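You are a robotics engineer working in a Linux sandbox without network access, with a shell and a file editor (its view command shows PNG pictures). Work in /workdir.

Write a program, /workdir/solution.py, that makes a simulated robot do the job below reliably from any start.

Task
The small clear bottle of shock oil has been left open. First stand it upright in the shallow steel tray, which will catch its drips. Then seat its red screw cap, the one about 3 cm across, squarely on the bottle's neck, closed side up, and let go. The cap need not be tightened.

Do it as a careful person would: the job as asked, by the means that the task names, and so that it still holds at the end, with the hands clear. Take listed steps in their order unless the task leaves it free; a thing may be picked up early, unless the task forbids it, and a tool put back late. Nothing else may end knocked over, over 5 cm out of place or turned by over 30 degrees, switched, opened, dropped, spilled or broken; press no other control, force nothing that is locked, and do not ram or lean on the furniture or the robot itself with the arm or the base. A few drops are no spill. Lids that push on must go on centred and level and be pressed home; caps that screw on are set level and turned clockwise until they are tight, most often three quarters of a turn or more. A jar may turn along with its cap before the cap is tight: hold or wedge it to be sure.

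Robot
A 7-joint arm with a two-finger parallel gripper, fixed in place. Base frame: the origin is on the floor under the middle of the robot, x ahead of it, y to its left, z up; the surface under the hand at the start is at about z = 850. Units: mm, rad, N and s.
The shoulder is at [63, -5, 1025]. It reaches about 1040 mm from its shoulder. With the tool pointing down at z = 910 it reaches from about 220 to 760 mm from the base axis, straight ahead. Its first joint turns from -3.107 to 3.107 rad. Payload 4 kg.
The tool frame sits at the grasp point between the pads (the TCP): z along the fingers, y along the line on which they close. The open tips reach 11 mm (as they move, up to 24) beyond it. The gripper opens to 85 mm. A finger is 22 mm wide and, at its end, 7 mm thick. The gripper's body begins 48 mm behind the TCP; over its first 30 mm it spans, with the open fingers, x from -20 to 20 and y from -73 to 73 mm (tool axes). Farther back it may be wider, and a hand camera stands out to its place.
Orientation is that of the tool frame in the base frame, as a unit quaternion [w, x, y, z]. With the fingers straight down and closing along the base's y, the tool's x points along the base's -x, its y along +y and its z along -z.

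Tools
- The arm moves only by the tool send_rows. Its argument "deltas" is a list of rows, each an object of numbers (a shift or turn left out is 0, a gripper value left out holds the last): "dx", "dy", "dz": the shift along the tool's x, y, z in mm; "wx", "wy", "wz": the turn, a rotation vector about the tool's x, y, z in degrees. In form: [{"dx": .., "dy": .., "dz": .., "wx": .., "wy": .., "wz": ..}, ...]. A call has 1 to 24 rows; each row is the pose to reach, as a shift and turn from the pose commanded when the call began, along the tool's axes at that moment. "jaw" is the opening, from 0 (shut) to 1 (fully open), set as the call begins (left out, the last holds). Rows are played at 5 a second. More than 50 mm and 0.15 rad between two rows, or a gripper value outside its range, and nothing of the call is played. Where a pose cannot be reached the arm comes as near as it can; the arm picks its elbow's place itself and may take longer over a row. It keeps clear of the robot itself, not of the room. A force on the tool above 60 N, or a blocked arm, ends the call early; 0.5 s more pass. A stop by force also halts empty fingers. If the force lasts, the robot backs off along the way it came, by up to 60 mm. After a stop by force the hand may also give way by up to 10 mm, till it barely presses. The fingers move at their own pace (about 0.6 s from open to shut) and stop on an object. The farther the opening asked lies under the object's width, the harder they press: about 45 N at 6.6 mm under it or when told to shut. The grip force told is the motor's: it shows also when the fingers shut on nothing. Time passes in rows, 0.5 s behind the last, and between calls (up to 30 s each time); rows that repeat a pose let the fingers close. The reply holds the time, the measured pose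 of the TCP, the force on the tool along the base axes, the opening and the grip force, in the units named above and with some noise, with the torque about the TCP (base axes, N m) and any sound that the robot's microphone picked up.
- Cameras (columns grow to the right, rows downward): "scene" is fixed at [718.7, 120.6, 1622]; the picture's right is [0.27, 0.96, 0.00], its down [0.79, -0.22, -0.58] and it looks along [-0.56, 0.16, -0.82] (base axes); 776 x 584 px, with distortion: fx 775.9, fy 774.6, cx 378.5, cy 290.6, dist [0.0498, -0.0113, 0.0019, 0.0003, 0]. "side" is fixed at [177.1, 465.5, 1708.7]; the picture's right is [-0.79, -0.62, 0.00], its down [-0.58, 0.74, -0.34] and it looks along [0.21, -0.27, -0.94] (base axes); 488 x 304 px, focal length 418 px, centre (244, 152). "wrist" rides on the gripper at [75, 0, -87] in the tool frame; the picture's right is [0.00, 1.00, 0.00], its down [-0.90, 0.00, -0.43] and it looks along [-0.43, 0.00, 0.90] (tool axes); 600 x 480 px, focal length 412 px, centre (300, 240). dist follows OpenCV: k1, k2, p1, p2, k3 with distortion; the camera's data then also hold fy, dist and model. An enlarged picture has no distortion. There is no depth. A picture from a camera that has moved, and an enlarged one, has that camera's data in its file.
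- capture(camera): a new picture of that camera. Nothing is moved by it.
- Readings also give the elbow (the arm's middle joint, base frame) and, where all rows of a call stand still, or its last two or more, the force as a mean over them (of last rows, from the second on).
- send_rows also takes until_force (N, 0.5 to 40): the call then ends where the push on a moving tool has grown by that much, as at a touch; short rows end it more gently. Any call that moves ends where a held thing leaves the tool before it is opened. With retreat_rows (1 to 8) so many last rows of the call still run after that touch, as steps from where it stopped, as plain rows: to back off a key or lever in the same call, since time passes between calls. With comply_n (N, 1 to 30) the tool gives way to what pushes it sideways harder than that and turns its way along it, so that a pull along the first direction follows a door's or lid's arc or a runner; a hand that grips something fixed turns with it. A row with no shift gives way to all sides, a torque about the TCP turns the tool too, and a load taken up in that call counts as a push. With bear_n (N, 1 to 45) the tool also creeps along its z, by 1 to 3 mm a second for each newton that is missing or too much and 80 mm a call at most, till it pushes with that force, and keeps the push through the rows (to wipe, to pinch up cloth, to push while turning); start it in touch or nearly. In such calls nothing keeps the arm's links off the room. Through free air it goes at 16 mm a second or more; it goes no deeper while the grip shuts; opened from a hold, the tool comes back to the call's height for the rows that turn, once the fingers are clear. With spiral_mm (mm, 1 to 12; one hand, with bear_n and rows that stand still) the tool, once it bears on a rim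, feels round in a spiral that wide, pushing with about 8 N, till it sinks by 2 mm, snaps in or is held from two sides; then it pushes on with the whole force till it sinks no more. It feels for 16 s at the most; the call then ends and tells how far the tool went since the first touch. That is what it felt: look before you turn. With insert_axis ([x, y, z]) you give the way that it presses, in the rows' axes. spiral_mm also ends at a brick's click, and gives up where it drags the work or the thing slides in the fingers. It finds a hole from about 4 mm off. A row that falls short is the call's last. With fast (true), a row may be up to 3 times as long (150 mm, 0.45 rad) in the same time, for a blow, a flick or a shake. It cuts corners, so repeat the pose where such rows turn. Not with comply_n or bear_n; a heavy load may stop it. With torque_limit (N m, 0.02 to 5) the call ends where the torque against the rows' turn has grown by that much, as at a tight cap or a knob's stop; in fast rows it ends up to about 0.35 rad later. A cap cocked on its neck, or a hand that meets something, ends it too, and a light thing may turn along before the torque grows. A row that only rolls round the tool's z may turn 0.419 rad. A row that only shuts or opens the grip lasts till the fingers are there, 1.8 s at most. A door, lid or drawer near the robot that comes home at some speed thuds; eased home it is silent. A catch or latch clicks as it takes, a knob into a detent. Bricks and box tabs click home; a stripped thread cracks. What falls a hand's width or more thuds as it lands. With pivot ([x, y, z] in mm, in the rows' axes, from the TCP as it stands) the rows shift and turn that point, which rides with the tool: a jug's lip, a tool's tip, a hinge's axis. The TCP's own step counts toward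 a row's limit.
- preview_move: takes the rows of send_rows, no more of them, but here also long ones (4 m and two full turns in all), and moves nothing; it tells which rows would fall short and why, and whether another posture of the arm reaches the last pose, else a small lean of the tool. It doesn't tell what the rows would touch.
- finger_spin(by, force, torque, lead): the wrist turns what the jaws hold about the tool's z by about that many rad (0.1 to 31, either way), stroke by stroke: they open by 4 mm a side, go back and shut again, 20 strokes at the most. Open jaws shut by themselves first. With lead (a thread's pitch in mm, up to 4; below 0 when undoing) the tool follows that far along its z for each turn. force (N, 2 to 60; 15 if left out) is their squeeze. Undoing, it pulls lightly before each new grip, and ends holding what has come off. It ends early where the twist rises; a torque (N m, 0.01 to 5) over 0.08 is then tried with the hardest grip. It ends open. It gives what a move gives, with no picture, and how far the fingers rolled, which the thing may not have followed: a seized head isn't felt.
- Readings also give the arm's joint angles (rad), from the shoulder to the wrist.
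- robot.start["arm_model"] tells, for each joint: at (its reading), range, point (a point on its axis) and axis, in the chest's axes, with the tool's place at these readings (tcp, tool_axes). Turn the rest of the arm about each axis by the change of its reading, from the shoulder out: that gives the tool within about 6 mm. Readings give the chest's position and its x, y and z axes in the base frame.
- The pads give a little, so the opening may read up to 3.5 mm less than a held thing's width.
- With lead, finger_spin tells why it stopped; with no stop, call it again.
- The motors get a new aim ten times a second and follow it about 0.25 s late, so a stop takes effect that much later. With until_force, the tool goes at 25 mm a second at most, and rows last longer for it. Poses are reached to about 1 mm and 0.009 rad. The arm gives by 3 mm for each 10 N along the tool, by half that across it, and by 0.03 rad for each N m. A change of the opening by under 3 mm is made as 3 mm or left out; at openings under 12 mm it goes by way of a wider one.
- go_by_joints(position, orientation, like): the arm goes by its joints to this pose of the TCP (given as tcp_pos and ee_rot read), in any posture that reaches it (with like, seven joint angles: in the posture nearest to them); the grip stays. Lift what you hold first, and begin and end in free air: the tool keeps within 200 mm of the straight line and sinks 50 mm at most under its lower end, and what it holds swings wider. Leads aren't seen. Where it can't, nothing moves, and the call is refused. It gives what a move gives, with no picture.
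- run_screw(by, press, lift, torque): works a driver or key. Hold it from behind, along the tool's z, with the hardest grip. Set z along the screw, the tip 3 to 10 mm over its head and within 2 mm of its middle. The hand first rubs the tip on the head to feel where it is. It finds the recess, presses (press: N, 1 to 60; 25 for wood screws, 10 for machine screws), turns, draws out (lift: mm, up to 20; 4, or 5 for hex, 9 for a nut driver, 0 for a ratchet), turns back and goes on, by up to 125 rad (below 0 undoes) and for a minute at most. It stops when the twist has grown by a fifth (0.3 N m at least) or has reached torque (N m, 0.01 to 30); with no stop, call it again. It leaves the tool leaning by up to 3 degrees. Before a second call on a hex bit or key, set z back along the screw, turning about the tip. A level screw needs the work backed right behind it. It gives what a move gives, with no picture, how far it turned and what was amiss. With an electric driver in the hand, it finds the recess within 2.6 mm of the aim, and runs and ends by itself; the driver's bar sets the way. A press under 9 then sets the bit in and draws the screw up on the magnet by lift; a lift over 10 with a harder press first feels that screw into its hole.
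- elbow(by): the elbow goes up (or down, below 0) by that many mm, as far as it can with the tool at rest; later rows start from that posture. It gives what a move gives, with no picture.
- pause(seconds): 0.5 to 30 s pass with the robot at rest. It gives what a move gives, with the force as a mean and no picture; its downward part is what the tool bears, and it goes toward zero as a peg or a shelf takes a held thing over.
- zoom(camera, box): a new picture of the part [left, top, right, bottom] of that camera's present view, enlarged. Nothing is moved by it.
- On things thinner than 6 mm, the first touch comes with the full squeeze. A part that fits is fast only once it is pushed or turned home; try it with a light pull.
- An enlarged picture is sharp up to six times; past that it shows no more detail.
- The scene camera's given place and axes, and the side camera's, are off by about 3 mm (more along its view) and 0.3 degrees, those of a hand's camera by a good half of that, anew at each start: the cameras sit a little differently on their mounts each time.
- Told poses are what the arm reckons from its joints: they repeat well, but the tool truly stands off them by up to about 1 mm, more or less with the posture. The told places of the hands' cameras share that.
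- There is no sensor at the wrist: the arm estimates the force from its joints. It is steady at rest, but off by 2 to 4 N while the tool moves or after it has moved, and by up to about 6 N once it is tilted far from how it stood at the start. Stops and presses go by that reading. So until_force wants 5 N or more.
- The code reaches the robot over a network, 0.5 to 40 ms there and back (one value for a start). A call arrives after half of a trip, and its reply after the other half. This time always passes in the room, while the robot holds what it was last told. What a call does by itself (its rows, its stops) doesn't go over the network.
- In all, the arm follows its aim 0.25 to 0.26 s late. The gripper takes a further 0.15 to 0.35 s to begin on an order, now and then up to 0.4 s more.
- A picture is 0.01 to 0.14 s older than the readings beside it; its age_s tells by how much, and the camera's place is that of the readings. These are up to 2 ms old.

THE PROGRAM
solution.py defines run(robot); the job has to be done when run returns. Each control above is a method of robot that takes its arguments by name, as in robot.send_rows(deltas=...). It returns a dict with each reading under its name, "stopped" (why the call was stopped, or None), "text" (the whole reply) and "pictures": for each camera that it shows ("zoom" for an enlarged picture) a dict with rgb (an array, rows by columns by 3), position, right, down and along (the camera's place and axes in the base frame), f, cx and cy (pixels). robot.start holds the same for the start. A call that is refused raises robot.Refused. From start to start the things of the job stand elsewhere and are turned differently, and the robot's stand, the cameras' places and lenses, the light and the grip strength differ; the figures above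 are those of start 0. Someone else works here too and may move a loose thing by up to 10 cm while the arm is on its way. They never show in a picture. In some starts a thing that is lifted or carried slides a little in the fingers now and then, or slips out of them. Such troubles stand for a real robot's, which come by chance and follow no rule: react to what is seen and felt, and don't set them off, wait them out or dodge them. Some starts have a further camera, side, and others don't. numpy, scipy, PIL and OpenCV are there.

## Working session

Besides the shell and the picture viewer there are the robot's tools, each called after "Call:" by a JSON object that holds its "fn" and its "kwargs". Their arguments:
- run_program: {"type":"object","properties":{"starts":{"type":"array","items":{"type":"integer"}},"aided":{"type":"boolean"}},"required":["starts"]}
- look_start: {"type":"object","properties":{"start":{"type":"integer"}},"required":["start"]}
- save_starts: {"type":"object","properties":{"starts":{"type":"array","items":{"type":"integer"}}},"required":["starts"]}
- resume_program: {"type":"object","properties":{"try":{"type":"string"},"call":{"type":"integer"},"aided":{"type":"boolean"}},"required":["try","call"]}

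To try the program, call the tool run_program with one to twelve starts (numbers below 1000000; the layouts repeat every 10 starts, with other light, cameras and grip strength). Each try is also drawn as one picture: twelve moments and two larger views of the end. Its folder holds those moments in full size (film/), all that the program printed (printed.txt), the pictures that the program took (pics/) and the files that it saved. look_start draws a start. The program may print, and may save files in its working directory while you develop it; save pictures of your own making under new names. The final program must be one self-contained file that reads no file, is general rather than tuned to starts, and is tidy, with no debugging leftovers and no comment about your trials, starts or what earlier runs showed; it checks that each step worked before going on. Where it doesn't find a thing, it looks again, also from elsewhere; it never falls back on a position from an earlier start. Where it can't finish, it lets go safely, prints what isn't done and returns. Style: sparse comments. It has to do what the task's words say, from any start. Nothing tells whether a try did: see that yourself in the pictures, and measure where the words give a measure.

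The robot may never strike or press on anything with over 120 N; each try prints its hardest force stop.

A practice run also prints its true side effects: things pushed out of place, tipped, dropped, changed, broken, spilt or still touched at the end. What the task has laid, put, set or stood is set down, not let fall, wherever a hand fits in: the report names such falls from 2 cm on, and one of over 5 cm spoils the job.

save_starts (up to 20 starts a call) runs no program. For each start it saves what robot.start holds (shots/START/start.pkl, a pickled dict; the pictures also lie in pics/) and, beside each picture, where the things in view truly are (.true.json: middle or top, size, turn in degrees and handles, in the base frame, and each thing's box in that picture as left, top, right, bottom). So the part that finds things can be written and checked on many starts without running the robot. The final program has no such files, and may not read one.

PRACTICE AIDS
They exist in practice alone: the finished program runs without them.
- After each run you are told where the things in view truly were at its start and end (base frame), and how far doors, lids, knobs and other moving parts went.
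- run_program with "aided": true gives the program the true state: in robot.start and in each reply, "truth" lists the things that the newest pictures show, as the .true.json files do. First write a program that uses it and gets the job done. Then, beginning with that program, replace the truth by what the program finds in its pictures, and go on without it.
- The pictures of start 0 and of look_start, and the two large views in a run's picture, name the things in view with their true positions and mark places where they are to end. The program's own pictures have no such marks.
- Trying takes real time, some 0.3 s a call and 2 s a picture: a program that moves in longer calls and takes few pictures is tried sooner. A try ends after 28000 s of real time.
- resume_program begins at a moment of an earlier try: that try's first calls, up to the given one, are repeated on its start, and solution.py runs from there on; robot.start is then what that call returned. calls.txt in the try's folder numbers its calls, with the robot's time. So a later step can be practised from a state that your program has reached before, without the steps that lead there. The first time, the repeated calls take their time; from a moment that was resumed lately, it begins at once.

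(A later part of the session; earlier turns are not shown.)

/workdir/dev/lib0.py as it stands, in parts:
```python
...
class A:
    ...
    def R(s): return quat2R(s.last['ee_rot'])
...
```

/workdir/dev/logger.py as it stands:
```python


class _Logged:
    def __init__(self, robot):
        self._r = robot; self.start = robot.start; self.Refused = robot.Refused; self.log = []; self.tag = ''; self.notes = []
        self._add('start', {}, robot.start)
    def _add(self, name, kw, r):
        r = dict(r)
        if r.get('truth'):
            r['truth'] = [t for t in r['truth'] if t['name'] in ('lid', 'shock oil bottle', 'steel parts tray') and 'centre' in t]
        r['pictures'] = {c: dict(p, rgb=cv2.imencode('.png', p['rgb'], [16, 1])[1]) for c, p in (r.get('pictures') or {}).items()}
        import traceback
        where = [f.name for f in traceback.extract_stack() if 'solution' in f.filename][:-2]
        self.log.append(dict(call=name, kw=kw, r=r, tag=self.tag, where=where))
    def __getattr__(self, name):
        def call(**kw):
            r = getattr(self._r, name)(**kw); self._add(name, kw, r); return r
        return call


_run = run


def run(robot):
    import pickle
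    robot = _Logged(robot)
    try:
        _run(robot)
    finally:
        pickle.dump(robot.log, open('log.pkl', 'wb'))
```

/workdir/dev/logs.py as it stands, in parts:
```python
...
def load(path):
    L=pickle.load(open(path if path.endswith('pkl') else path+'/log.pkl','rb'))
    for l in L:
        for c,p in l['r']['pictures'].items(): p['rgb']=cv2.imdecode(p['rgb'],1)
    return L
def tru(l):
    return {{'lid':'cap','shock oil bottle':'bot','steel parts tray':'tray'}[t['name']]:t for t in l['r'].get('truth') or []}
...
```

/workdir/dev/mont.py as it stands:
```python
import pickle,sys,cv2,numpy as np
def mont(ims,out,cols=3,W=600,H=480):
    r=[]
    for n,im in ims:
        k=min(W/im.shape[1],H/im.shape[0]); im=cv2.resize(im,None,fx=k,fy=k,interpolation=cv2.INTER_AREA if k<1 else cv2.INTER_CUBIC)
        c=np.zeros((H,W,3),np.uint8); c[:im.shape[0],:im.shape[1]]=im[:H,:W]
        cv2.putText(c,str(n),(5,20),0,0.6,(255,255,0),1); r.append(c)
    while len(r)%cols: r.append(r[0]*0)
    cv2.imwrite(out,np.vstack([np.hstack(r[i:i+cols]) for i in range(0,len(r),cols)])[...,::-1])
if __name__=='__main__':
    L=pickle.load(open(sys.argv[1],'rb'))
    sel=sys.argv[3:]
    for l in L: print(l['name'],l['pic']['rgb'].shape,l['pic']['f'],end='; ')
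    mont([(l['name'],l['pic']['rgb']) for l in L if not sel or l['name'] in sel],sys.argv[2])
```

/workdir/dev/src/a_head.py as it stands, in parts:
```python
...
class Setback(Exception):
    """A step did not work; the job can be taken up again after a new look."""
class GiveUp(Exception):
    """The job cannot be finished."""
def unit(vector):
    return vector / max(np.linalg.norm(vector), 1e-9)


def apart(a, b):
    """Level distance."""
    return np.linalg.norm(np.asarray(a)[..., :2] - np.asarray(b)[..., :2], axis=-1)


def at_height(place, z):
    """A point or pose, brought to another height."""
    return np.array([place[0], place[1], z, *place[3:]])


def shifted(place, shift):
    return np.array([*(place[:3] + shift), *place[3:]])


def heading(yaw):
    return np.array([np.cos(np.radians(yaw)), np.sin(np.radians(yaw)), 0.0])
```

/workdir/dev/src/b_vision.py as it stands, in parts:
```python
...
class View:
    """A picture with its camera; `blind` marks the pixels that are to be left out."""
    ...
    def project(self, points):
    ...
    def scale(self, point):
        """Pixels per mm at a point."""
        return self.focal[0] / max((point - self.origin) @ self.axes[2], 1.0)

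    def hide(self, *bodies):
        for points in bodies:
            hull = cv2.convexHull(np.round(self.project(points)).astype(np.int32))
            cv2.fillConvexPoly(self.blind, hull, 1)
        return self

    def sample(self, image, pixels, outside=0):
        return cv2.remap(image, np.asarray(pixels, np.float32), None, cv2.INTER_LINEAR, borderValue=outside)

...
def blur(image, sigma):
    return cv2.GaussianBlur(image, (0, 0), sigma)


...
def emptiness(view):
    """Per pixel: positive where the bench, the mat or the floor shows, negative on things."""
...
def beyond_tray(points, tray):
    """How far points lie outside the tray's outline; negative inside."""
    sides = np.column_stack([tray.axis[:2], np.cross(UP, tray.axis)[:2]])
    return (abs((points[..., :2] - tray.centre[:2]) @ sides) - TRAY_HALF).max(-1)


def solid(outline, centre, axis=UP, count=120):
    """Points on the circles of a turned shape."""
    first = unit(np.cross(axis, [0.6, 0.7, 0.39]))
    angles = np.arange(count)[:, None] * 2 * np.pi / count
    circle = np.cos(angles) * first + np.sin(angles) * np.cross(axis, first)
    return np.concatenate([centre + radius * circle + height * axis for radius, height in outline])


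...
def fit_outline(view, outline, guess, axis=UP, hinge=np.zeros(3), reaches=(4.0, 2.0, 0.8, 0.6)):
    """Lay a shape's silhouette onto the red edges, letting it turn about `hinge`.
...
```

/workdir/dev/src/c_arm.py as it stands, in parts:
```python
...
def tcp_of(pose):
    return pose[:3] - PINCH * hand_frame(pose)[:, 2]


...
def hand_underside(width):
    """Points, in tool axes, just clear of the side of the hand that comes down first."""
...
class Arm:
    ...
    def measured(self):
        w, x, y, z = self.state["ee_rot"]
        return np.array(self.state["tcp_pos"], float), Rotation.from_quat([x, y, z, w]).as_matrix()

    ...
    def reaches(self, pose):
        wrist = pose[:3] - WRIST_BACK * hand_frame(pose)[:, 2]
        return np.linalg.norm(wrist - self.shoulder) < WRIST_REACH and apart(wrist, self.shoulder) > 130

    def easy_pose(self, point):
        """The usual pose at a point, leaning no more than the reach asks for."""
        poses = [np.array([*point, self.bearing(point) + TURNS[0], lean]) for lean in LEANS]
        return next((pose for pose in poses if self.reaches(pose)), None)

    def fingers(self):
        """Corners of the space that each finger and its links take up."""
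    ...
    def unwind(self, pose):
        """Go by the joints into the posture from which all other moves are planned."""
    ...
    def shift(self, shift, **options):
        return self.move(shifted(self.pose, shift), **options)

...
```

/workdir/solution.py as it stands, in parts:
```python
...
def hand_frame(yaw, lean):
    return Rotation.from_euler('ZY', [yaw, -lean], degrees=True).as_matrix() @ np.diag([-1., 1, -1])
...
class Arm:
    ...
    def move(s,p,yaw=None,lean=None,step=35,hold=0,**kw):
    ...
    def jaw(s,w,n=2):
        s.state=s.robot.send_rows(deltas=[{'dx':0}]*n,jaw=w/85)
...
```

```bash
cd /workdir; cat > dev/src/d_eyes.py <<'E'
# ---------------------------------------------------------------- finding things

SPOTTERS = {"tray": (spot_trays, 15.0), "bottle": (spot_collars, COLLAR_HEIGHT), "cap": (spot_caps, CAP_HALF_HEIGHT)}


class Eyes:
    """Finds the things and keeps their last sightings; the bottle is known by its collar."""

    def __init__(self, robot, arm):
        self.robot, self.arm = robot, arm
        self.bench = BENCH_Z
        self.fixed = [camera for camera in robot.start["pictures"] if camera != "wrist"]
        self.recent = deque(maxlen=12)
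        self.last = {}

    def look(self, camera="wrist"):
        view = View(self.robot.capture(camera=camera)["pictures"][camera])
        if camera == "wrist":
            view.hide(*self.arm.fingers())
        self.recent.append((view, emptiness(view)))
        return view

    def magnify(self, view, place, half=30.0):
        size = np.clip(half * view.scale(place), 40, 200) * np.array([1.25, 1.0])
        middle = np.clip(view.project(place), size, view.size - size)
        box = [int(side) for side in (*(middle - size), *(middle + size))]
        return View(self.robot.zoom(camera="wrist", box=box)["pictures"]["zoom"])

    def spot(self, name, view, middle, half):
        spotter, height = SPOTTERS[name]
        return spotter(view, at_height(middle[:2], self.bench + height), half)

    def go_over(self, place, height=TRAVEL):
        """Bring the hand camera over a place; False if that is out of reach."""
        point = at_height(place[:2], self.bench + height)
        pose = self.arm.easy_pose(point - 50 * heading(self.arm.bearing(point) + TURNS[0]))
        if pose is not None:
            self.arm.move(at_height(self.arm.pose, max(self.arm.pose[2], self.bench + TRAVEL)))
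            self.arm.move(pose)
        return pose is not None

    def leads(self, name):
        """Places worth a close look: the last one known, then from ever more views of the bench."""
        if name in self.last:
            yield self.last[name].centre
        ahead = self.arm.bearing(self.arm.pose)
        for swing in (None, 0, -35, 35, -70, 70):
            views = []
            if swing is not None and self.go_over(self.arm.shoulder + 480 * heading(ahead + swing), TRAVEL + 100):
                views.append(self.look())
            if swing in (None, -35, 35):
                views += [self.look(camera) for camera in self.fixed]
            middle = self.arm.shoulder + 350 * heading(ahead + (swing or 0))
            spotted = [sighting for view in views for sighting in self.spot(name, view, middle, 550)]
            for sighting in sorted(spotted, key=lambda s: -s.score):
                yield sighting.centre

    def find(self, name):
        tried = []
        for place in self.leads(name):
            if all(apart(place, other) > 60 for other in tried) and self.go_over(place):
                tried.append(place)
                if self.see(name, place):
                    return self.last[name]
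        raise GiveUp(f"the {name} is not to be found")

    def see(self, name, near, view=None):
        """Look for a thing round a place, from where the hand is."""
        view = view or self.look()
        for guess in self.spot(name, view, near, 200 if name == "tray" else 130):
            found = guess if name == "tray" else self.measure(name, view, guess.centre)
            if found.score > 0.6 and abs(found.centre[2] - guess.centre[2]) < 15:
                self.last[name] = found
                return found
        return None

    def measure(self, name, view, guess):
        close = self.magnify(view, guess).hide(*self.arm.fingers())
        return fit_outline(close, COLLAR if name == "bottle" else CAP, guess)

    def see_cap_over_collar(self, guess):
        """The cap, in the hand or on the neck, and the collar below it, from one picture."""
        collar = self.last["bottle"].centre
        close = self.magnify(self.look(), (guess.centre + collar) / 2, 36.0)
        cap = fit_outline(close, CAP, guess.centre, guess.axis, self.arm.frame[:, 1])
        close.hide(solid(1.04 * np.array(CAP), cap.centre, cap.axis), *self.arm.fingers())
        return cap, fit_outline(close, COLLAR, collar)

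    def clutter(self, poses, width, own):
        """For each pose, how many points under the hand lie in something other than the thing at `own`."""
        underside = hand_underside(width)
        points = np.array([tcp_of(pose) + underside @ hand_frame(pose).T for pose in poses])
        points = np.concatenate([points + rise * UP for rise in (0, 35, 70)], axis=1)
        heights = points[..., 2] - self.bench
        votes = sum(view.sample(empty, view.project(points)) for view, empty in self.recent)
        out = beyond_tray(points, self.last["tray"])
        hit = (votes < 0) & (heights > 8) & (apart(points, own) > 40) & (out > 15)
        hit |= (abs(out + 2) < 6) & (heights < TRAY_RIM + 3)
        bottle = self.last["bottle"].centre
        if apart(bottle, own) > BOTTLE_RADIUS:
            hit |= (apart(points, bottle) < BOTTLE_RADIUS + 6) & (points[..., 2] < bottle[2] + NECK_HEIGHT + 4)
        return hit.sum(1)


E
cat > dev/src/e_job.py <<'E'
# ---------------------------------------------------------------- the job

class Job:
    def __init__(self, robot):
        self.arm = Arm(robot)
        self.eyes = Eyes(robot, self.arm)
        self.held_width = None
        self.taken_at = None
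        self.held_cap = None
        self.bottle_done = False

    def do(self):
        arm, eyes = self.arm, self.eyes
        arm.move(at_height(arm.pose, max(arm.pose[2], eyes.bench + TRAVEL + 50)))
        arm.unwind(arm.easy_pose(at_height(arm.shoulder + 400 * heading(arm.bearing(arm.pose)), arm.pose[2])))
        for _ in range(10):
            try:
                self.stand_bottle()
                self.cap_bottle()
                return
            except Setback as setback:
                print("Looking again:", setback)
                self.let_go()
        raise GiveUp("too many setbacks")

    def stand_bottle(self):
        arm, eyes = self.arm, self.eyes
        self.bottle_done = False
        tray, collar = eyes.find("tray"), eyes.find("bottle")
        if not self.bottle_in_tray():
            grip = self.take("bottle", 6.5, NECK_WIDTH, 50.0, tray.centre)
            eyes.bench = eyes.last["bottle"].centre[2] - COLLAR_HEIGHT
            lift = TRAY_RIM + 12
            arm.shift(lift * UP, step=10)
            goal = self.best_pose(at_height(tray.centre, grip[2] + TRAY_FLOOR), 50.0, [grip[4]])
            self.carry(goal, (grip[2] + lift,))
            for _ in range(4):
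                tray = eyes.see("tray", arm.pose)
                if tray is None:
                    raise Setback("the tray has moved")
                if apart(tray.centre, arm.pose) < 10:
                    break
                arm.move(np.array([*tray.centre[:2], *arm.pose[2:]]), step=20)
            self.set_down(grip[2] + TRAY_FLOOR)
            self.release(50.0)
            view = eyes.look()
            if not (eyes.see("bottle", arm.pose, view) and eyes.see("tray", arm.pose, view) and self.bottle_in_tray()):
                raise Setback("the bottle does not stand in the tray")
        self.bottle_done = True

    def bottle_in_tray(self):
        return beyond_tray(self.eyes.last["bottle"].centre, self.eyes.last["tray"]) < -BOTTLE_RADIUS - 3

    def cap_bottle(self):
        arm, eyes = self.arm, self.eyes
        collar = eyes.last["bottle"].centre
        eyes.find("cap")
        grip = self.take("cap", 0.3, 2 * CAP[0][0], 50.0, collar)
        self.note_held_cap(eyes.last["cap"])
        arm.shift(17 * UP, step=10)
        above = self.best_pose(collar + (CAP_ON_RIM + 15) * UP, 50.0, [grip[4]])
        way = at_height(collar - grip[:3], 0)
        beside = np.array([*(grip[:3] + unit(way) * max(np.linalg.norm(way) - 115, 0)), *above[3:]])
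        if np.linalg.norm(way) > 115:
            self.carry(beside, grip[2] + np.array([17, 32, 70, 130]))
        arm.move(at_height(arm.pose, above[2]), step=25)
        arm.move(above, step=20)
        self.check_hold()
        if not eyes.see("bottle", collar):
            raise Setback("the bottle has moved")
        self.seat_cap()
        cap = self.expected_cap()
        self.release(50.0)
        cap, collar = eyes.see_cap_over_collar(cap)
        print("final", cap, collar)
        if not seated(cap, collar):
            raise Setback("the cap does not sit on the neck")
        arm.move(at_height(arm.pose, eyes.bench + TRAVEL))

    def seat_cap(self):
        arm = self.arm
        for along, across in ((0, 0), (0, 0), (0.7, 0), (-0.7, 0), (0, 0.6), (0, -0.6), (1.4, 0), (-1.4, 0)):
            self.line_up(along * heading(arm.pose[3]) + across * heading(arm.pose[3] + 90))
            arm.shift((CAP_SEATED - CAP_ON_RIM - 7) * UP, step=1.5, touch=5.0)
            cap, collar = self.see_held_cap()
            if seated(cap, collar):
                return
            arm.shift((CAP_ON_RIM + 3 - (cap.centre - collar.centre)[2]) * UP, step=3)
        raise Setback("the cap does not go onto the neck")

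    def line_up(self, nudge):
        """Bring the held cap, level, to just above the middle of the rim."""
        for _ in range(6):
            cap, collar = self.see_held_cap()
            miss = collar.centre + (CAP_ON_RIM + 2.5) * UP + nudge - cap.centre
            tilt = np.degrees(np.arcsin(cap.axis @ heading(self.arm.pose[3])))
            print("miss", np.round(miss, 2), round(tilt, 1), round(cap.score, 2), round(collar.score, 2))
            if np.linalg.norm(miss[:2]) < 0.3 and abs(miss[2]) < 1.5:
                return
            if np.linalg.norm(miss[:2]) > 3:
                miss[2] = max(miss[2], 0)
            self.arm.shift(miss, step=8)

    def note_held_cap(self, cap):
        tcp, frame = self.arm.measured()
        self.held_cap = frame.T @ (cap.centre - tcp), frame.T @ cap.axis

    def expected_cap(self):
        tcp, frame = self.arm.measured()
        return Sighting(tcp + frame @ self.held_cap[0], frame @ self.held_cap[1], 0.0)

    def see_held_cap(self):
        self.check_hold()
        cap, collar = self.eyes.see_cap_over_collar(self.expected_cap())
        if cap.score < 0.5 or collar.score < 0.5:
            raise Setback("the cap or the neck is not where it should be")
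        self.note_held_cap(cap)
        self.eyes.last["bottle"] = collar
        return cap, collar

    def best_pose(self, point, opening, leans):
        """The hand pose at a point that keeps best clear of other things."""
        bearing = self.arm.bearing(point)
        poses = [np.array([*point, bearing + turn, lean]) for turn in TURNS for lean in leans]
        poses = np.array([pose for pose in poses if self.arm.reaches(shifted(pose, 40 * UP))])
        if not len(poses):
            raise Setback("a place is out of reach")
        turn_now = self.arm.pose[3] - self.arm.bearing(self.arm.pose)
        awkward = abs(poses[:, 3] - bearing - turn_now) / 30 + poses[:, 4] / 5
        clutter = self.eyes.clutter(poses, opening, point)
        best = np.argmin(clutter + awkward)
        print("pose", np.round(poses[best]), round(poses[best][3] - bearing), clutter[0], clutter[best])
        return poses[best]

    def take(self, name, above_middle, width, opening, destination):
        """Grip a thing that has just been found, after one more look from close above it."""
        arm, eyes = self.arm, self.eyes
        far_end = arm.easy_pose(at_height(destination, eyes.bench + COLLAR_HEIGHT + 80))
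        if far_end is None:
            raise GiveUp("the tray is out of reach")
        leans = [lean for lean in LEANS if lean >= far_end[4]]
        grip = self.best_pose(eyes.last[name].centre + above_middle * UP, opening, leans)
        arm.jaw(opening)
        arm.move(at_height(grip, arm.pose[2]))
        if not arm.move(shifted(grip, 40 * UP), touch=10.0):
            raise Setback(f"something is in the way above the {name}")
        found = eyes.see(name, grip)
        if found is None or apart(found.centre, grip) > 10:
            raise Setback(f"the {name} has moved")
        grip[:3] = found.centre + (above_middle + 0.16 * (grip[4] - LEANS[0])) * UP
        arm.move(at_height(grip, arm.pose[2]))
        if not arm.move(grip, step=5, touch=8.0):
            raise Setback(f"the fingers met something at the {name}")
        arm.jaw(width - 3.8)
        self.held_width, self.taken_at = width, grip
        self.check_hold()
        return grip

    def holds(self):
        return self.held_width is not None and abs(self.arm.width - self.held_width) < 2.2

    def check_hold(self):
        if not self.holds():
            raise Setback("the fingers do not hold what they should")

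    def carry(self, goal, heights):
        """Go to above a goal at the lowest height that is clear."""
        arm = self.arm
        paths = [np.linspace(at_height(arm.pose, z), at_height(goal, z), 12) for z in heights]
        clutter = [self.eyes.clutter(path, arm.width, arm.pose).max() for path in paths]
        print("carry", clutter)
        path = paths[np.argmin(clutter + 4 * np.arange(len(paths)))]
        if abs(path[0][2] - arm.pose[2]) > 1:
            arm.move(path[0], step=20)
        arm.move(path[-1], step=20)
        self.check_hold()

    def set_down(self, z):
        """Lower the held thing until it stands, which it should do with the hand at about `z`."""
        arm = self.arm
        free = arm.move(at_height(arm.pose, z + 12), step=5, touch=5.0)
        if free and arm.move(at_height(arm.pose, z - 10), step=2, touch=5.0):
            raise Setback("the held thing met nothing to stand on")
        self.check_hold()

    def release(self, opening):
        self.arm.jaw(opening)
        self.held_width = None
        self.arm.shift(42 * UP, step=10)

    def let_go(self):
        """Put what is held back where it was taken, and raise the hand."""
        arm = self.arm
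        try:
            if self.holds():
                arm.shift(15 * UP, step=10)
                arm.move(at_height(self.taken_at, arm.pose[2]), step=20)
                self.set_down(self.taken_at[2])
        except Setback as setback:
            print("While letting go:", setback)
        if self.held_width is not None:
            self.release(50.0)
        arm.move(at_height(arm.pose, max(arm.pose[2], self.eyes.bench + TRAVEL)))


def seated(cap, collar):
    rise = cap.centre[2] - collar.centre[2]
    return (min(cap.score, collar.score) > 0.5 and abs(rise - CAP_SEATED) < 3
            and apart(cap.centre, collar.centre) < 2.5 and cap.axis[2] > np.cos(np.radians(6)))


def run(robot):
    job = Job(robot)
    try:
        job.do()
        print("Done: the bottle stands in the tray and its cap sits on the neck.")
    except (GiveUp, Setback, robot.Refused) as reason:
        try:
            job.let_go()
        except (Setback, robot.Refused) as error:
            print("While letting go:", error)
        left = "the cap is not on the bottle" if job.bottle_done else "the bottle is not in the tray and not capped"
        print(f"Not done: {left} ({reason}).")
E
cat > dev/build.sh <<'E'
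#!/bin/bash
# usage: build.sh [extra files...]
cd /workdir; cat dev/src/[a-e]_*.py "$@" > solution.py; python -m py_compile solution.py && wc -l solution.py
E
chmod +x dev/build.sh; dev/build.sh dev/logger.py
```

```text
739 solution.py
```

Call:
{"fn": "run_program", "kwargs": {"starts": [20,21], "aided": true}}

```text
start 20: the program ran to its end; ended at 337 s after 254 calls; force stops 0; side effects: none; picture: runs/011_start20/film.png
truly, at the start (base frame, mm): shock oil bottle middle [455.0, 391.0, 906.0], turned -8.0 degrees; steel parts tray top [314.0, 399.0, 852.0], turned -45.0 degrees; lid middle [441.0, 158.0, 858.0], turned -45.0 degrees; steel parts tray middle [314.0, 399.0, 860.0], turned -45.0 degrees
truly, at the end (base frame, mm): shock oil bottle middle [445.0, 395.0, 906.0], turned -27.0 degrees; steel parts tray top [314.0, 399.0, 852.0], turned -45.0 degrees; lid middle [441.0, 158.0, 858.0], turned -45.0 degrees; front right wheel middle [644.0, 390.0, 966.0], turned to -0.0 degrees (shut 0.0, open 360.0); right steering knuckle middle [651.0, 382.0, 963.0], turned to 0.0 degrees (shut 0.0, open 28.0); steering tie rod middle [670.0, 342.0, 957.0], turned to -0.0 degrees (shut 0.0, open 30.0); steel parts tray middle [314.0, 399.0, 860.0], turned -45.0 degrees; steering servo arm middle [677.0, 346.0, 962.0], turned to 0.0 degrees (shut 0.0, open 30.0); cream pack balance plug middle [694.0, 446.0, 988.0], turned 10.0 degrees; battery strap middle [703.0, 465.0, 1003.0], turned to 180.0 degrees (shut 0.0, open 180.0); balance wire middle [708.0, 440.0, 995.0]; balance wire middle [709.0, 437.0, 996.0]; balance wire middle [711.0, 440.0, 996.0]; cream pack plug middle [705.0, 482.0, 1009.0], turned 141.0 degrees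; pack wire middle [721.0, 460.0, 1002.0]; pack wire middle [724.0, 462.0, 1003.0]
truly, parts that move: front right wheel turns from 0 (shut) to 360 (open) degrees: -0 at the start, -0 to -0 on the way, -0 at the end; right steering knuckle turns from 0 (shut) to 28 (open) degrees: 0 at the start, 0 to 0 on the way, 0 at the end; steering tie rod turns from 0 (shut) to 30 (open) degrees: -0 at the start, -0 to -0 on the way, -0 at the end; steering servo arm turns from 0 (shut) to 30 (open) degrees: 0 at the start, 0 to 0 on the way, 0 at the end; battery strap turns from 0 (shut) to 180 (open) degrees: 180 at the start, 180 to 180 on the way, 180 at the end; front left wheel turns from 0 (shut) to 360 (open) degrees: -0 at the start, -0 to -0 on the way, -0 at the end; radio power switch slides from 0 (shut) to 10 (open) mm: 0 at the start, 0 to 0 on the way, 0 at the end
pose [458. 389. 947.  14.  10.] -30 0 0
pose [316. 398. 949. -78.  10.] -135 8 0
carry [np.int64(14)]
Looking again: the tray has moved
pose [459. 388. 947.  14.  10.] -30 0 0
pose [317. 399. 949. -78.  10.] -135 10 0
carry [np.int64(16)]
Looking again: the tray has moved
pose [461. 387. 947.  14.  10.] -30 0 0
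pose [ 318.  397.  949. -108.   10.] -165 43 0
carry [np.int64(2)]
Looking again: stopped in row 6: the held thing left the tool; the commanded pose is now the measured one
pose [439. 390. 947.  16.  30.] -30 90 28
pose [316. 398. 954. -78.  30.] -135 65 10
carry [np.int64(31)]
Looking again: the tray has moved
pose [441. 389. 947.  16.  30.] -30 64 16
pose [317. 399. 954. -78.  30.] -135 71 7
carry [np.int64(33)]
Looking again: the tray has moved
pose [443. 389. 947.  15.  30.] -30 67 20
Looking again: stopped in row 5: the held thing left the tool; the commanded pose is now the measured one
pose [443. 390. 947.  16.  30.] -30 67 18
pose [316. 398. 954. -78.  30.] -135 70 9
carry [np.int64(63)]
Looking again: the tray has moved
pose [443. 389. 947.  15.  30.] -30 100 44
pose [317. 399. 954. -78.  30.] -135 71 10
carry [np.int64(66)]
Looking again: the tray has moved
pose [444. 388. 947.  15.  30.] -30 101 48
Looking again: stopped in row 5: the held thing left the tool; the commanded pose is now the measured one
pose [446. 392. 947.  15.  30.] -30 103 53
Looking again: stopped in row 5: the held thing left the tool; the commanded pose is now the measured one
Not done: the bottle is not in the tray and not capped (too many setbacks).

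start 21: the program ran to its end; ended at 53 s after 37 calls; force stops 0; side effects: none; picture: runs/011_start21/film.png
truly, at the start (base frame, mm): shock oil bottle middle [501.0, 364.0, 906.0], turned -175.0 degrees; steel parts tray top [475.0, 490.0, 852.0], turned -45.0 degrees; lid middle [602.0, 249.0, 858.0], turned -45.0 degrees; steering tie rod middle [741.0, 342.0, 957.0], turned to -0.0 degrees (shut 0.0, open 30.0)
truly, at the end (base frame, mm): shock oil bottle middle [501.0, 364.0, 906.0], turned -175.0 degrees; steel parts tray top [475.0, 490.0, 852.0], turned -45.0 degrees; lid middle [602.0, 249.0, 858.0], turned -45.0 degrees
truly, parts that move: steering tie rod turns from 0 (shut) to 30 (open) degrees: -0 at the start, -0 to -0 on the way, -0 at the end; front right wheel turns from 0 (shut) to 360 (open) degrees: -0 at the start, -0 to -0 on the way, -0 at the end; battery strap turns from 0 (shut) to 180 (open) degrees: 180 at the start, 180 to 180 on the way, 180 at the end; radio power switch slides from 0 (shut) to 10 (open) mm: 0 at the start, 0 to 0 on the way, 0 at the end; steering stick turns from 0 (shut) to 25 (open) degrees: -0 at the start, -0 to -0 on the way, -0 at the end; front left wheel turns from 0 (shut) to 360 (open) degrees: -0 at the start, -0 to -0 on the way, -0 at the end
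Not done: the bottle is not in the tray and not capped (row 1 steps farther than a row can; nothing moved).
```

```bash
cd /workdir; cat > dev/show.py <<'E'
import sys
from logs import *
from mont import mont
L=load(sys.argv[1]); a,b=(int(sys.argv[2]),int(sys.argv[3])) if len(sys.argv)>3 else (0,999)
ims=[]
for i,l in enumerate(L):
    if not a<=i<=b: continue
    r=l['r']; w='>'.join(l['where'][3:])
    if 'tcp_pos' in r:
        k={x:y for x,y in l['kw'].items() if x not in('deltas','like','orientation','position')}
        print(i,w,l['call'][:5],len(l['kw'].get('deltas',[])),k,r['tcp_pos'],'F',r['force'],'w',r['gripper_width'],(r['stopped'] or '')[:50], 'THUD' if 'heard' in r['text'] else '')
    else:
        print(i,w,l['call'],{k:t['centre']+[t['tilt']] for k,t in tru(l).items() if k!='tray'})
    for c,p in r['pictures'].items(): ims.append((f'{i} {c}',p['rgb']))
if ims: mont(ims[:16],'dev/a.png',4,450,360)
E
python dev/show.py runs/011_start20 0 36; python - <<'E'
import sys; sys.path.insert(0,'/workdir/dev')
from logs import *
L=load('/workdir/runs/011_start21')
for i,l in enumerate(L):
    r=l['r']
    if 'tcp_pos' in r: print(i,'>'.join(l['where'][3:]),r['tcp_pos'],r['joint angles'],r['stopped'])
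E
```

```text
0  start 0 {} [286.2, 243.2, 1209.9] F [0.0, 0.0, 0.0] w 85.0  
1 move>play send_ 2 {} [286.2, 243.2, 1209.9] F [-0.2, 0.0, -0.2] w 85.0  
2 unwind go_by 0 {} [329.0, 292.5, 1209.8] F [0.3, -0.8, -0.2] w 85.0  
3 unwind>settle pause 0 {'seconds': 0.5} [328.9, 292.2, 1209.9] F [0.3, -0.7, -0.1] w 85.0  
4 stand_bottle>find>leads>look capture {'bot': [455.0, 391.0, 906.0, 0], 'cap': [441.0, 158.0, 858.0, 0]}
5 stand_bottle>find>leads>look capture {'bot': [455.0, 391.0, 906.0, 0], 'cap': [441.0, 158.0, 858.0, 0]}
6 stand_bottle>find>go_over>move>play send_ 2 {} [328.9, 292.5, 1209.7] F [-0.4, -1.1, -0.4] w 85.0  
7 stand_bottle>find>go_over>move>play send_ 6 {} [267.2, 368.2, 1107.8] F [0.4, 0.2, 0.4] w 85.0  
8 stand_bottle>find>go_over>move>play>settle pause 0 {'seconds': 0.5} [267.5, 368.0, 1108.1] F [0.3, 0.2, 0.5] w 85.0  
9 stand_bottle>find>see>look capture {'bot': [455.0, 391.0, 906.0, 0], 'cap': [441.0, 158.0, 858.0, 0]}
10 stand_bottle>find>leads>look capture {'bot': [455.0, 391.0, 906.0, 0], 'cap': [441.0, 158.0, 858.0, 0]}
11 stand_bottle>find>leads>look capture {'bot': [455.0, 391.0, 906.0, 0], 'cap': [441.0, 158.0, 858.0, 0]}
12 stand_bottle>find>go_over>move>play send_ 2 {} [268.0, 368.8, 1107.9] F [0.3, 0.2, 0.0] w 85.0  
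13 stand_bottle>find>go_over>move>play send_ 5 {} [404.0, 373.6, 1108.4] F [-0.9, 0.8, -1.2] w 85.0  
14 stand_bottle>find>see>look capture {'bot': [455.0, 391.0, 906.0, 0], 'cap': [441.0, 158.0, 858.0, 0]}
15 stand_bottle>find>see>measure>magnify zoom {'bot': [455.0, 391.0, 906.0, 0], 'cap': [441.0, 158.0, 858.0, 0]}
16 stand_bottle>take>jaw send_ 2 {'jaw': 0.5882352941176471} [403.9, 373.6, 1108.5] F [-0.9, 0.8, -1.2] w 49.9  
17 stand_bottle>take>move>play send_ 3 {} [455.3, 389.0, 1108.1] F [-0.4, -0.3, -0.4] w 49.9  
18 stand_bottle>take>move>play send_ 4 {'until_force': 10.0} [454.9, 388.3, 1006.1] F [0.4, -1.0, 0.1] w 49.9  
19 stand_bottle>take>see>look capture {'bot': [455.0, 391.0, 906.0, 0], 'cap': [441.0, 158.0, 858.0, 0]}
20 stand_bottle>take>see>measure>magnify zoom {'bot': [455.0, 391.0, 906.0, 0], 'cap': [441.0, 158.0, 858.0, 0]}
21 stand_bottle>take>move>play send_ 2 {} [454.9, 388.1, 1005.2] F [0.6, -0.8, 0.4] w 49.9  
22 stand_bottle>take>move>play send_ 9 {'until_force': 8.0} [455.2, 388.2, 966.0] F [0.5, 0.2, 1.6] w 49.9  
23 stand_bottle>take>jaw send_ 2 {'jaw': 0.21411764705882352} [454.9, 388.1, 968.8] F [-0.5, 0.6, 4.7] w 22.2  
24 stand_bottle>shift>move>play send_ 5 {} [454.9, 387.8, 998.2] F [1.2, 0.7, -1.8] w 21.4  
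25 stand_bottle>carry>move>play send_ 15 {} [315.1, 400.6, 997.8] F [1.8, -0.9, -2.0] w 21.4  
26 stand_bottle>see>look capture {'bot': [314.0, 401.0, 934.0, 1], 'cap': [441.0, 158.0, 858.0, 0]}
27 let_go>shift>move>play send_ 3 {} [315.1, 400.5, 1013.1] F [-0.3, -2.1, -2.2] w 21.4  
28 let_go>move>play send_ 15 {} [455.0, 387.7, 1013.2] F [0.7, 0.7, -1.2] w 21.4  
29 let_go>set_down>move>play send_ 9 {'until_force': 5.0} [455.7, 388.4, 977.8] F [0.2, -1.7, 0.9] w 21.4  
30 let_go>set_down>move>play send_ 13 {'until_force': 5.0} [455.8, 388.6, 970.0] F [0.7, -0.7, 2.1] w 21.4 stopped in row 8: the force on the tool changed by 
31 let_go>set_down>move>play>settle pause 0 {'seconds': 0.5} [455.8, 388.6, 970.0] F [0.8, -0.6, 1.9] w 21.4  
32 let_go>release>jaw send_ 2 {'jaw': 0.5882352941176471} [455.3, 388.9, 970.0] F [1.5, -0.4, 1.6] w 50.3  
33 let_go>release>shift>move>play send_ 6 {} [455.3, 388.7, 1011.7] F [1.4, -0.6, -2.2] w 50.3  
34 let_go>move>play send_ 4 {} [455.6, 388.4, 1106.4] F [-0.5, 0.3, -1.6] w 50.3  
35 stand_bottle>find>go_over>move>play send_ 2 {} [455.6, 388.4, 1105.8] F [-0.6, 0.2, -1.6] w 50.3  
36 stand_bottle>find>go_over>move>play send_ 7 {} [268.1, 372.4, 1106.0] F [-0.1, -1.6, -0.3] w 50.3  
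0  [458.9, 29.0, 1082.1] [-0.759, 0.497, -1.33, 1.473, 0.482, 1.543, 2.587] None
1 move>play [458.8, 28.4, 1158.6] [-0.705, 0.463, -1.332, 1.236, 0.457, 1.765, 2.637] None
2 unwind [456.4, 30.6, 1158.5] [0.11, 0.094, -0.045, 1.414, 0.105, 1.494, 2.536] None
3 unwind>settle [456.5, 30.7, 1158.2] [0.11, 0.096, -0.045, 1.412, 0.105, 1.494, 2.536] None
6 stand_bottle>find>go_over>move>play [456.5, 30.7, 1158.3] [0.11, 0.096, -0.045, 1.412, 0.105, 1.494, 2.536] None
7 stand_bottle>find>go_over>move>play [424.2, 471.4, 1108.8] [0.806, 0.628, -0.374, 0.826, 0.33, 1.581, 2.456] None
9 stand_bottle>find>leads>go_over>move>play [424.2, 471.1, 1109.2] [0.806, 0.627, -0.374, 0.829, 0.328, 1.58, 2.454] None
10 stand_bottle>find>leads>go_over>move>play [490.2, 57.8, 1209.1] [0.093, 0.204, -0.147, 1.122, 0.133, 1.672, 2.536] None
12 stand_bottle>find>leads>go_over>move>play [490.2, 57.9, 1209.0] [0.093, 0.204, -0.147, 1.122, 0.133, 1.672, 2.536] None
13 stand_bottle>find>leads>go_over>move>play [445.2, -200.0, 1208.7] [-0.276, 0.197, 0.19, 1.131, 0.049, 1.667, 2.608] None
14 stand_bottle>find>leads>go_over>move>play>settle [445.2, -199.5, 1208.9] [-0.276, 0.195, 0.188, 1.133, 0.051, 1.667, 2.606] None
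18 stand_bottle>find>leads>go_over>move>play [445.3, -199.5, 1208.8] [-0.276, 0.195, 0.188, 1.133, 0.051, 1.667, 2.606] None
19 stand_bottle>find>leads>go_over>move>play [380.4, 295.0, 1208.7] [0.492, 0.234, -0.459, 1.108, 0.223, 1.688, 2.464] None
23 stand_bottle>find>go_over>move>play [380.6, 294.5, 1208.7] [0.49, 0.232, -0.459, 1.11, 0.222, 1.686, 2.464] None
24 stand_bottle>find>go_over>move>play>settle [380.6, 294.5, 1208.7] [0.49, 0.232, -0.459, 1.11, 0.222, 1.686, 2.464] None
25 stand_bottle>find>go_over>move>play [748.2, -14.8, 1106.3] [0.091, 0.627, -0.059, 0.918, 0.386, 1.199, 2.391] None
27 stand_bottle>find>leads>go_over>move>play [748.6, -13.7, 1106.8] [0.093, 0.627, -0.059, 0.916, 0.386, 1.199, 2.389] None
28 stand_bottle>find>leads>go_over>move>play [260.8, -384.6, 1207.5] [-0.756, 0.197, 0.367, 1.141, 0.01, 1.663, 2.642] None
29 stand_bottle>find>leads>go_over>move>play>settle [261.0, -384.4, 1207.6] [-0.756, 0.197, 0.367, 1.141, 0.01, 1.662, 2.641] None
31 stand_bottle>find>leads>go_over>move>play [261.0, -384.4, 1207.5] [-0.756, 0.197, 0.367, 1.141, 0.01, 1.662, 2.641] None
32 stand_bottle>find>leads>go_over>move>play>settle [261.0, -384.4, 1207.5] [-0.756, 0.197, 0.367, 1.141, 0.01, 1.662, 2.641] None
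33 stand_bottle>find>leads>go_over>move>play [262.1, -385.3, 1209.4] [-0.756, 0.202, 0.368, 1.127, 0.01, 1.672, 2.632] None
34 stand_bottle>find>leads>go_over>move>play [178.5, 250.8, 1208.4] [-1.485, 0.141, -2.78, 1.475, 0.202, 1.707, 2.183] None
35 stand_bottle>find>leads>go_over>move>play>settle [178.5, 250.8, 1208.3] [-1.487, 0.145, -2.782, 1.477, 0.201, 1.705, 2.182] None
36 move>play [178.4, 251.5, 1208.0] [-1.485, 0.148, -2.78, 1.482, 0.201, 1.696, 2.18] None
```

View /workdir/dev/a.png

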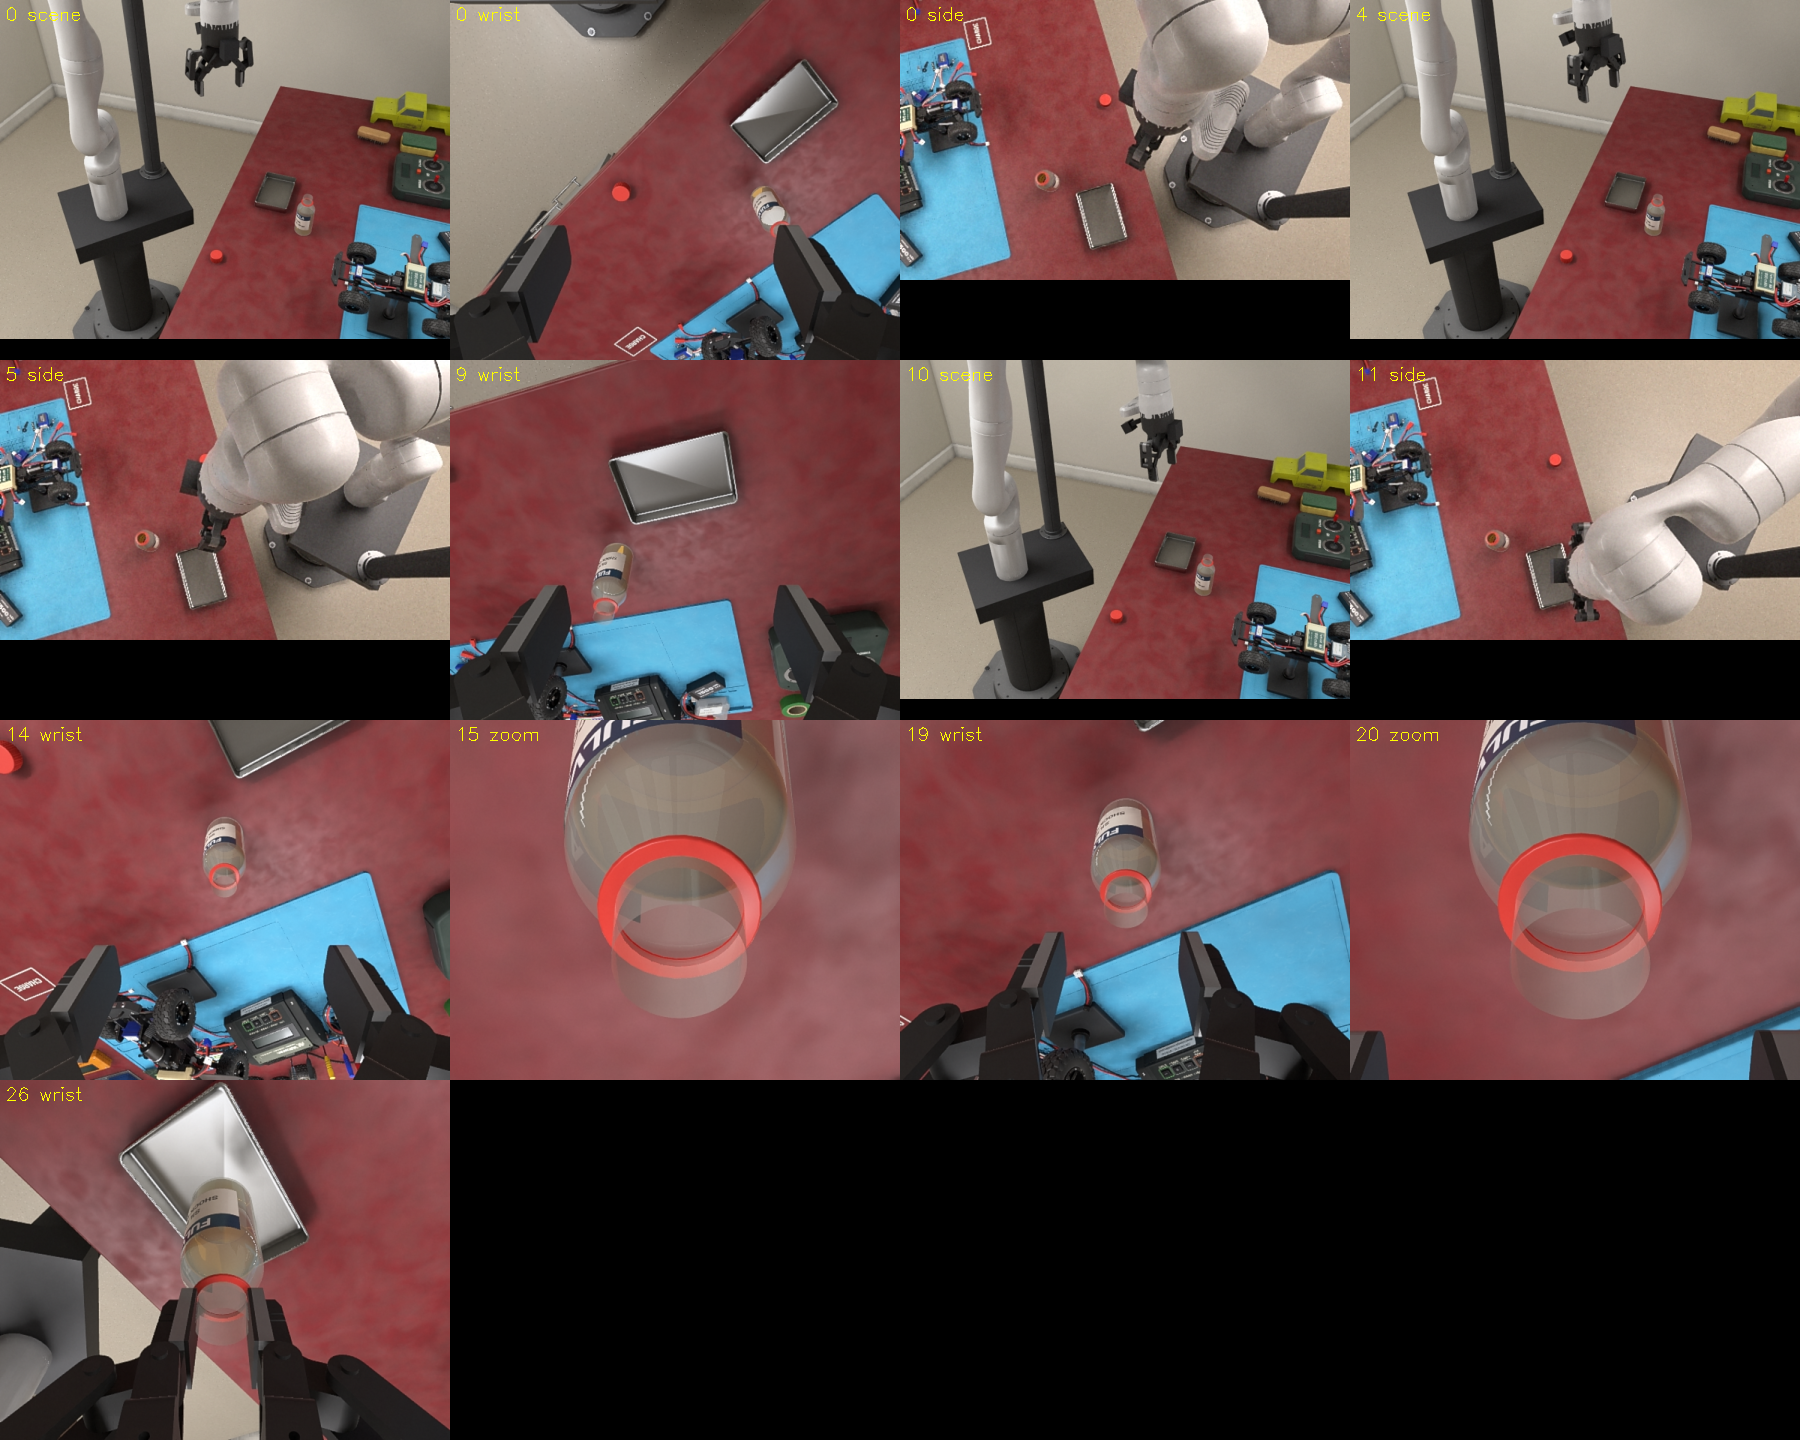

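```bash
cd /workdir; cat > dev/src_all.py <<'E'
import glob,sys,pickle,json,time
sys.path.insert(0,'/workdir/dev')
for f in sorted(glob.glob('/workdir/dev/src/[a-e]_*.py')): exec(compile(open(f).read(),f,'exec'))
from logs import load,tru
from mont import mont
from lib0 import quat2R
np.set_printoptions(precision=2,suppress=True,linewidth=200,sign=' ')
TRAYS={0:(314,399),1:(475,490),2:(363,448),3:(527,470),4:(343,357),5:(379,393),6:(493,508),7:(367,381),8:(336,421),9:(436,520)}
class Replay:
    class Refused(Exception): pass
    def __init__(s,d,stop=9999): s.L=load(d); s.i=0; s.start=s.L[0]['r']; s.stop=stop
    def __getattr__(s,name):
        def call(**kw):
            s.i+=1
            if s.i>=min(len(s.L),s.stop) or s.L[s.i]['call']!=name: raise StopIteration(s.i)
            return s.L[s.i]['r']
        return call
def pictures(d):
    """index, log entry, camera, View, Arm at that time"""
    L=load(d); arm=Arm(type('R',(),{'start':L[0]['r']}))
    for i,l in enumerate(L):
        r=l['r']
        if 'tcp_pos' in r: arm.state=r
        for c,p in r['pictures'].items():
            v=View(p)
            if c=='wrist': v.hide(*arm.fingers())
            v.tcp,v.R=arm.measured(); v.fingers=arm.fingers(); v.width=arm.width; v.point=arm.point; v.T={k:np.array(t['centre']) for k,t in tru(l).items()}
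            yield i,l,c,v
def draw(v,outline,fit,col=(0,255,0),im=None):
    im=v.rgb.astype(np.uint8).copy() if im is None else im
    h=cv2.convexHull((v.project(solid(outline,fit.centre,fit.axis))*16).astype(np.int32))
    for p in h[::3,0]: cv2.circle(im,tuple(int(x) for x in p),12,col,-1,16,4)
    return im
E
cat > dev/t_z.py <<'E'
exec(open('/workdir/dev/src_all.py').read())
for d in sys.argv[1:]:
    o=d[-7:]
    for i,l,c,v in pictures(d):
        if c=='zoom' and l['tag'] in('bot_far','bot_hover','bot_placed','cap_far','cap_hover'):
            k=l['tag'][:3]; g=v.T[k]+([0,0,37.5] if k=='bot' else 0); v.hide(*v.fingers)
            f=fit_outline(v,COLLAR if k=='bot' else CAP,g+[1,1,0]); e=f.centre-g; y=v.R[:,1]
            o+=f' |{l["tag"][:5]} {e@np.cross(y,UP):5.1f} {e@y:4.1f} {e[2]:4.1f} {f.score:.2f}'
    print(o)
E
python dev/t_z.py runs/009_* runs/010_*
cat > dev/t_x.py <<'E'
exec(open('/workdir/dev/src_all.py').read())
ims=[]
for d,idx in (('runs/011_start20',(9,26)),('runs/011_start21',(4,8)),('runs/010_start5',(4,6)),('runs/010_start12',(4,6))):
    for i,l,c,v in pictures(d):
        if i in idx:
            r,g,b=np.moveaxis(np.log(blur(v.rgb,1.2)+8),-1,0); m=r+b-2*g
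            ims+=[(f'{d[-7:]} {i}',v.rgb.astype(np.uint8)),('m',cv2.applyColorMap(np.clip(128+m*320,0,255).astype(np.uint8),cv2.COLORMAP_JET)[...,::-1])]
mont(ims,'dev/a.png',4,450,360)
E
python dev/t_x.py
```

```text
_start1 |cap_f  -1.7  0.7  4.7 0.98 |bot_f   0.1  1.1  4.6 0.99 |bot_h   0.2  1.5  4.7 0.99 |bot_p  -0.5  1.6  4.8 1.00 |cap_h  -0.7  1.6  2.9 0.98
_start2 |cap_f  -1.4  2.3  3.1 1.00 |bot_f   0.3  1.8  3.9 0.98 |bot_h   0.6  1.6  4.0 1.00 |bot_p   1.0  1.9  3.9 0.98 |cap_h  -0.2  1.8  1.9 0.99
_start3 |cap_f  -2.7 -0.8  4.3 1.00 |bot_f  -0.2 -0.7  4.3 0.98 |bot_h  -0.2 -0.4  4.3 0.97 |bot_p  -0.9 -0.1  3.9 1.00 |cap_h  -0.7 -0.2  2.5 0.99
_start6 |cap_f  -2.5 -0.9  3.6 1.00 |bot_f  -0.3 -0.9  3.6 0.99 |bot_h  -0.1 -1.1  3.7 0.99 |bot_p  -1.1 -1.0  3.8 1.00 |cap_h  -1.2 -1.1  1.9 1.00
start10 |cap_f  -0.4 -0.4  3.7 0.98 |bot_f   0.1  0.6  2.6 0.98 |bot_h   0.3  0.5  4.6 1.00 |bot_p   1.3  0.3  4.3 0.99 |cap_h   0.6 -0.3  2.2 0.97
start11 |cap_f  -0.7 -0.7  2.5 0.99 |bot_f   0.0 -0.1  2.8 0.99 |bot_h  -0.2 -0.4  2.9 1.00 |bot_p  -0.7 -0.4  2.5 1.00 |cap_h  -0.1 -0.4  0.9 0.97
start12 |cap_f  -2.0 -1.1  3.1 1.00 |bot_f  -0.8 -0.7  4.3 0.98 |bot_h  -1.1 -0.8  3.5 0.99 |bot_p  -1.8 -0.4  3.2 1.00 |cap_h  -1.6 -0.5  1.1 0.97
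start13 |cap_f   1.4 -2.8  5.2 1.00 |bot_f  22.7 -3.7 -25.0 0.55 |bot_h  15.2 -2.7 -16.6 0.54 |bot_p   2.2 -2.2  4.1 1.00 |cap_h   2.3 -1.6  2.4 0.98
_start2 |cap_f  -1.6  2.3  3.4 1.00 |bot_f   0.4  1.7  4.0 0.99 |bot_h   0.6  1.5  3.9 0.99 |bot_p   0.3  2.3  3.6 0.98 |cap_h  -0.3  1.8  1.9 0.99
_start4 |cap_f   1.2 -0.1  2.2 0.97 |bot_f   1.3  0.5  3.4 0.97 |bot_h   1.0  0.6  2.9 0.97 |bot_p   1.6 -0.4  2.6 0.99 |cap_h   1.4  0.1  0.8 0.93
_start5 |cap_f   2.8 -1.0  2.1 0.97 |bot_f   4.2 -1.9  2.4 1.00 |bot_h   4.0 -1.7  2.5 1.00 |bot_p   3.3 -1.7  2.6 1.00 |cap_h   3.5 -1.1  0.2 0.97
_start7 |cap_f   0.4  1.4  3.3 0.97 |bot_f   1.7  1.2  3.5 1.00 |bot_h   1.4  1.4  3.3 1.00 |bot_p   1.3  1.8  3.2 0.99 |cap_h   1.1  1.6  1.2 0.97
_start8 |cap_f  -2.3  1.6  1.5 1.00 |bot_f  -0.6  1.0  1.6 0.99 |bot_h  -0.3  0.7  1.4 0.99 |bot_p   0.1  0.3  1.2 1.00 |cap_h  -0.5  1.1 -0.7 0.96
_start9 |cap_f  -1.4 -0.1  4.2 0.99 |bot_f   1.6 -0.1  4.1 0.97 |bot_h   1.4 -0.2  3.8 0.98 |bot_p   1.2 -1.2  3.8 1.00 |cap_h  -0.1 -0.3  2.2 1.00
```

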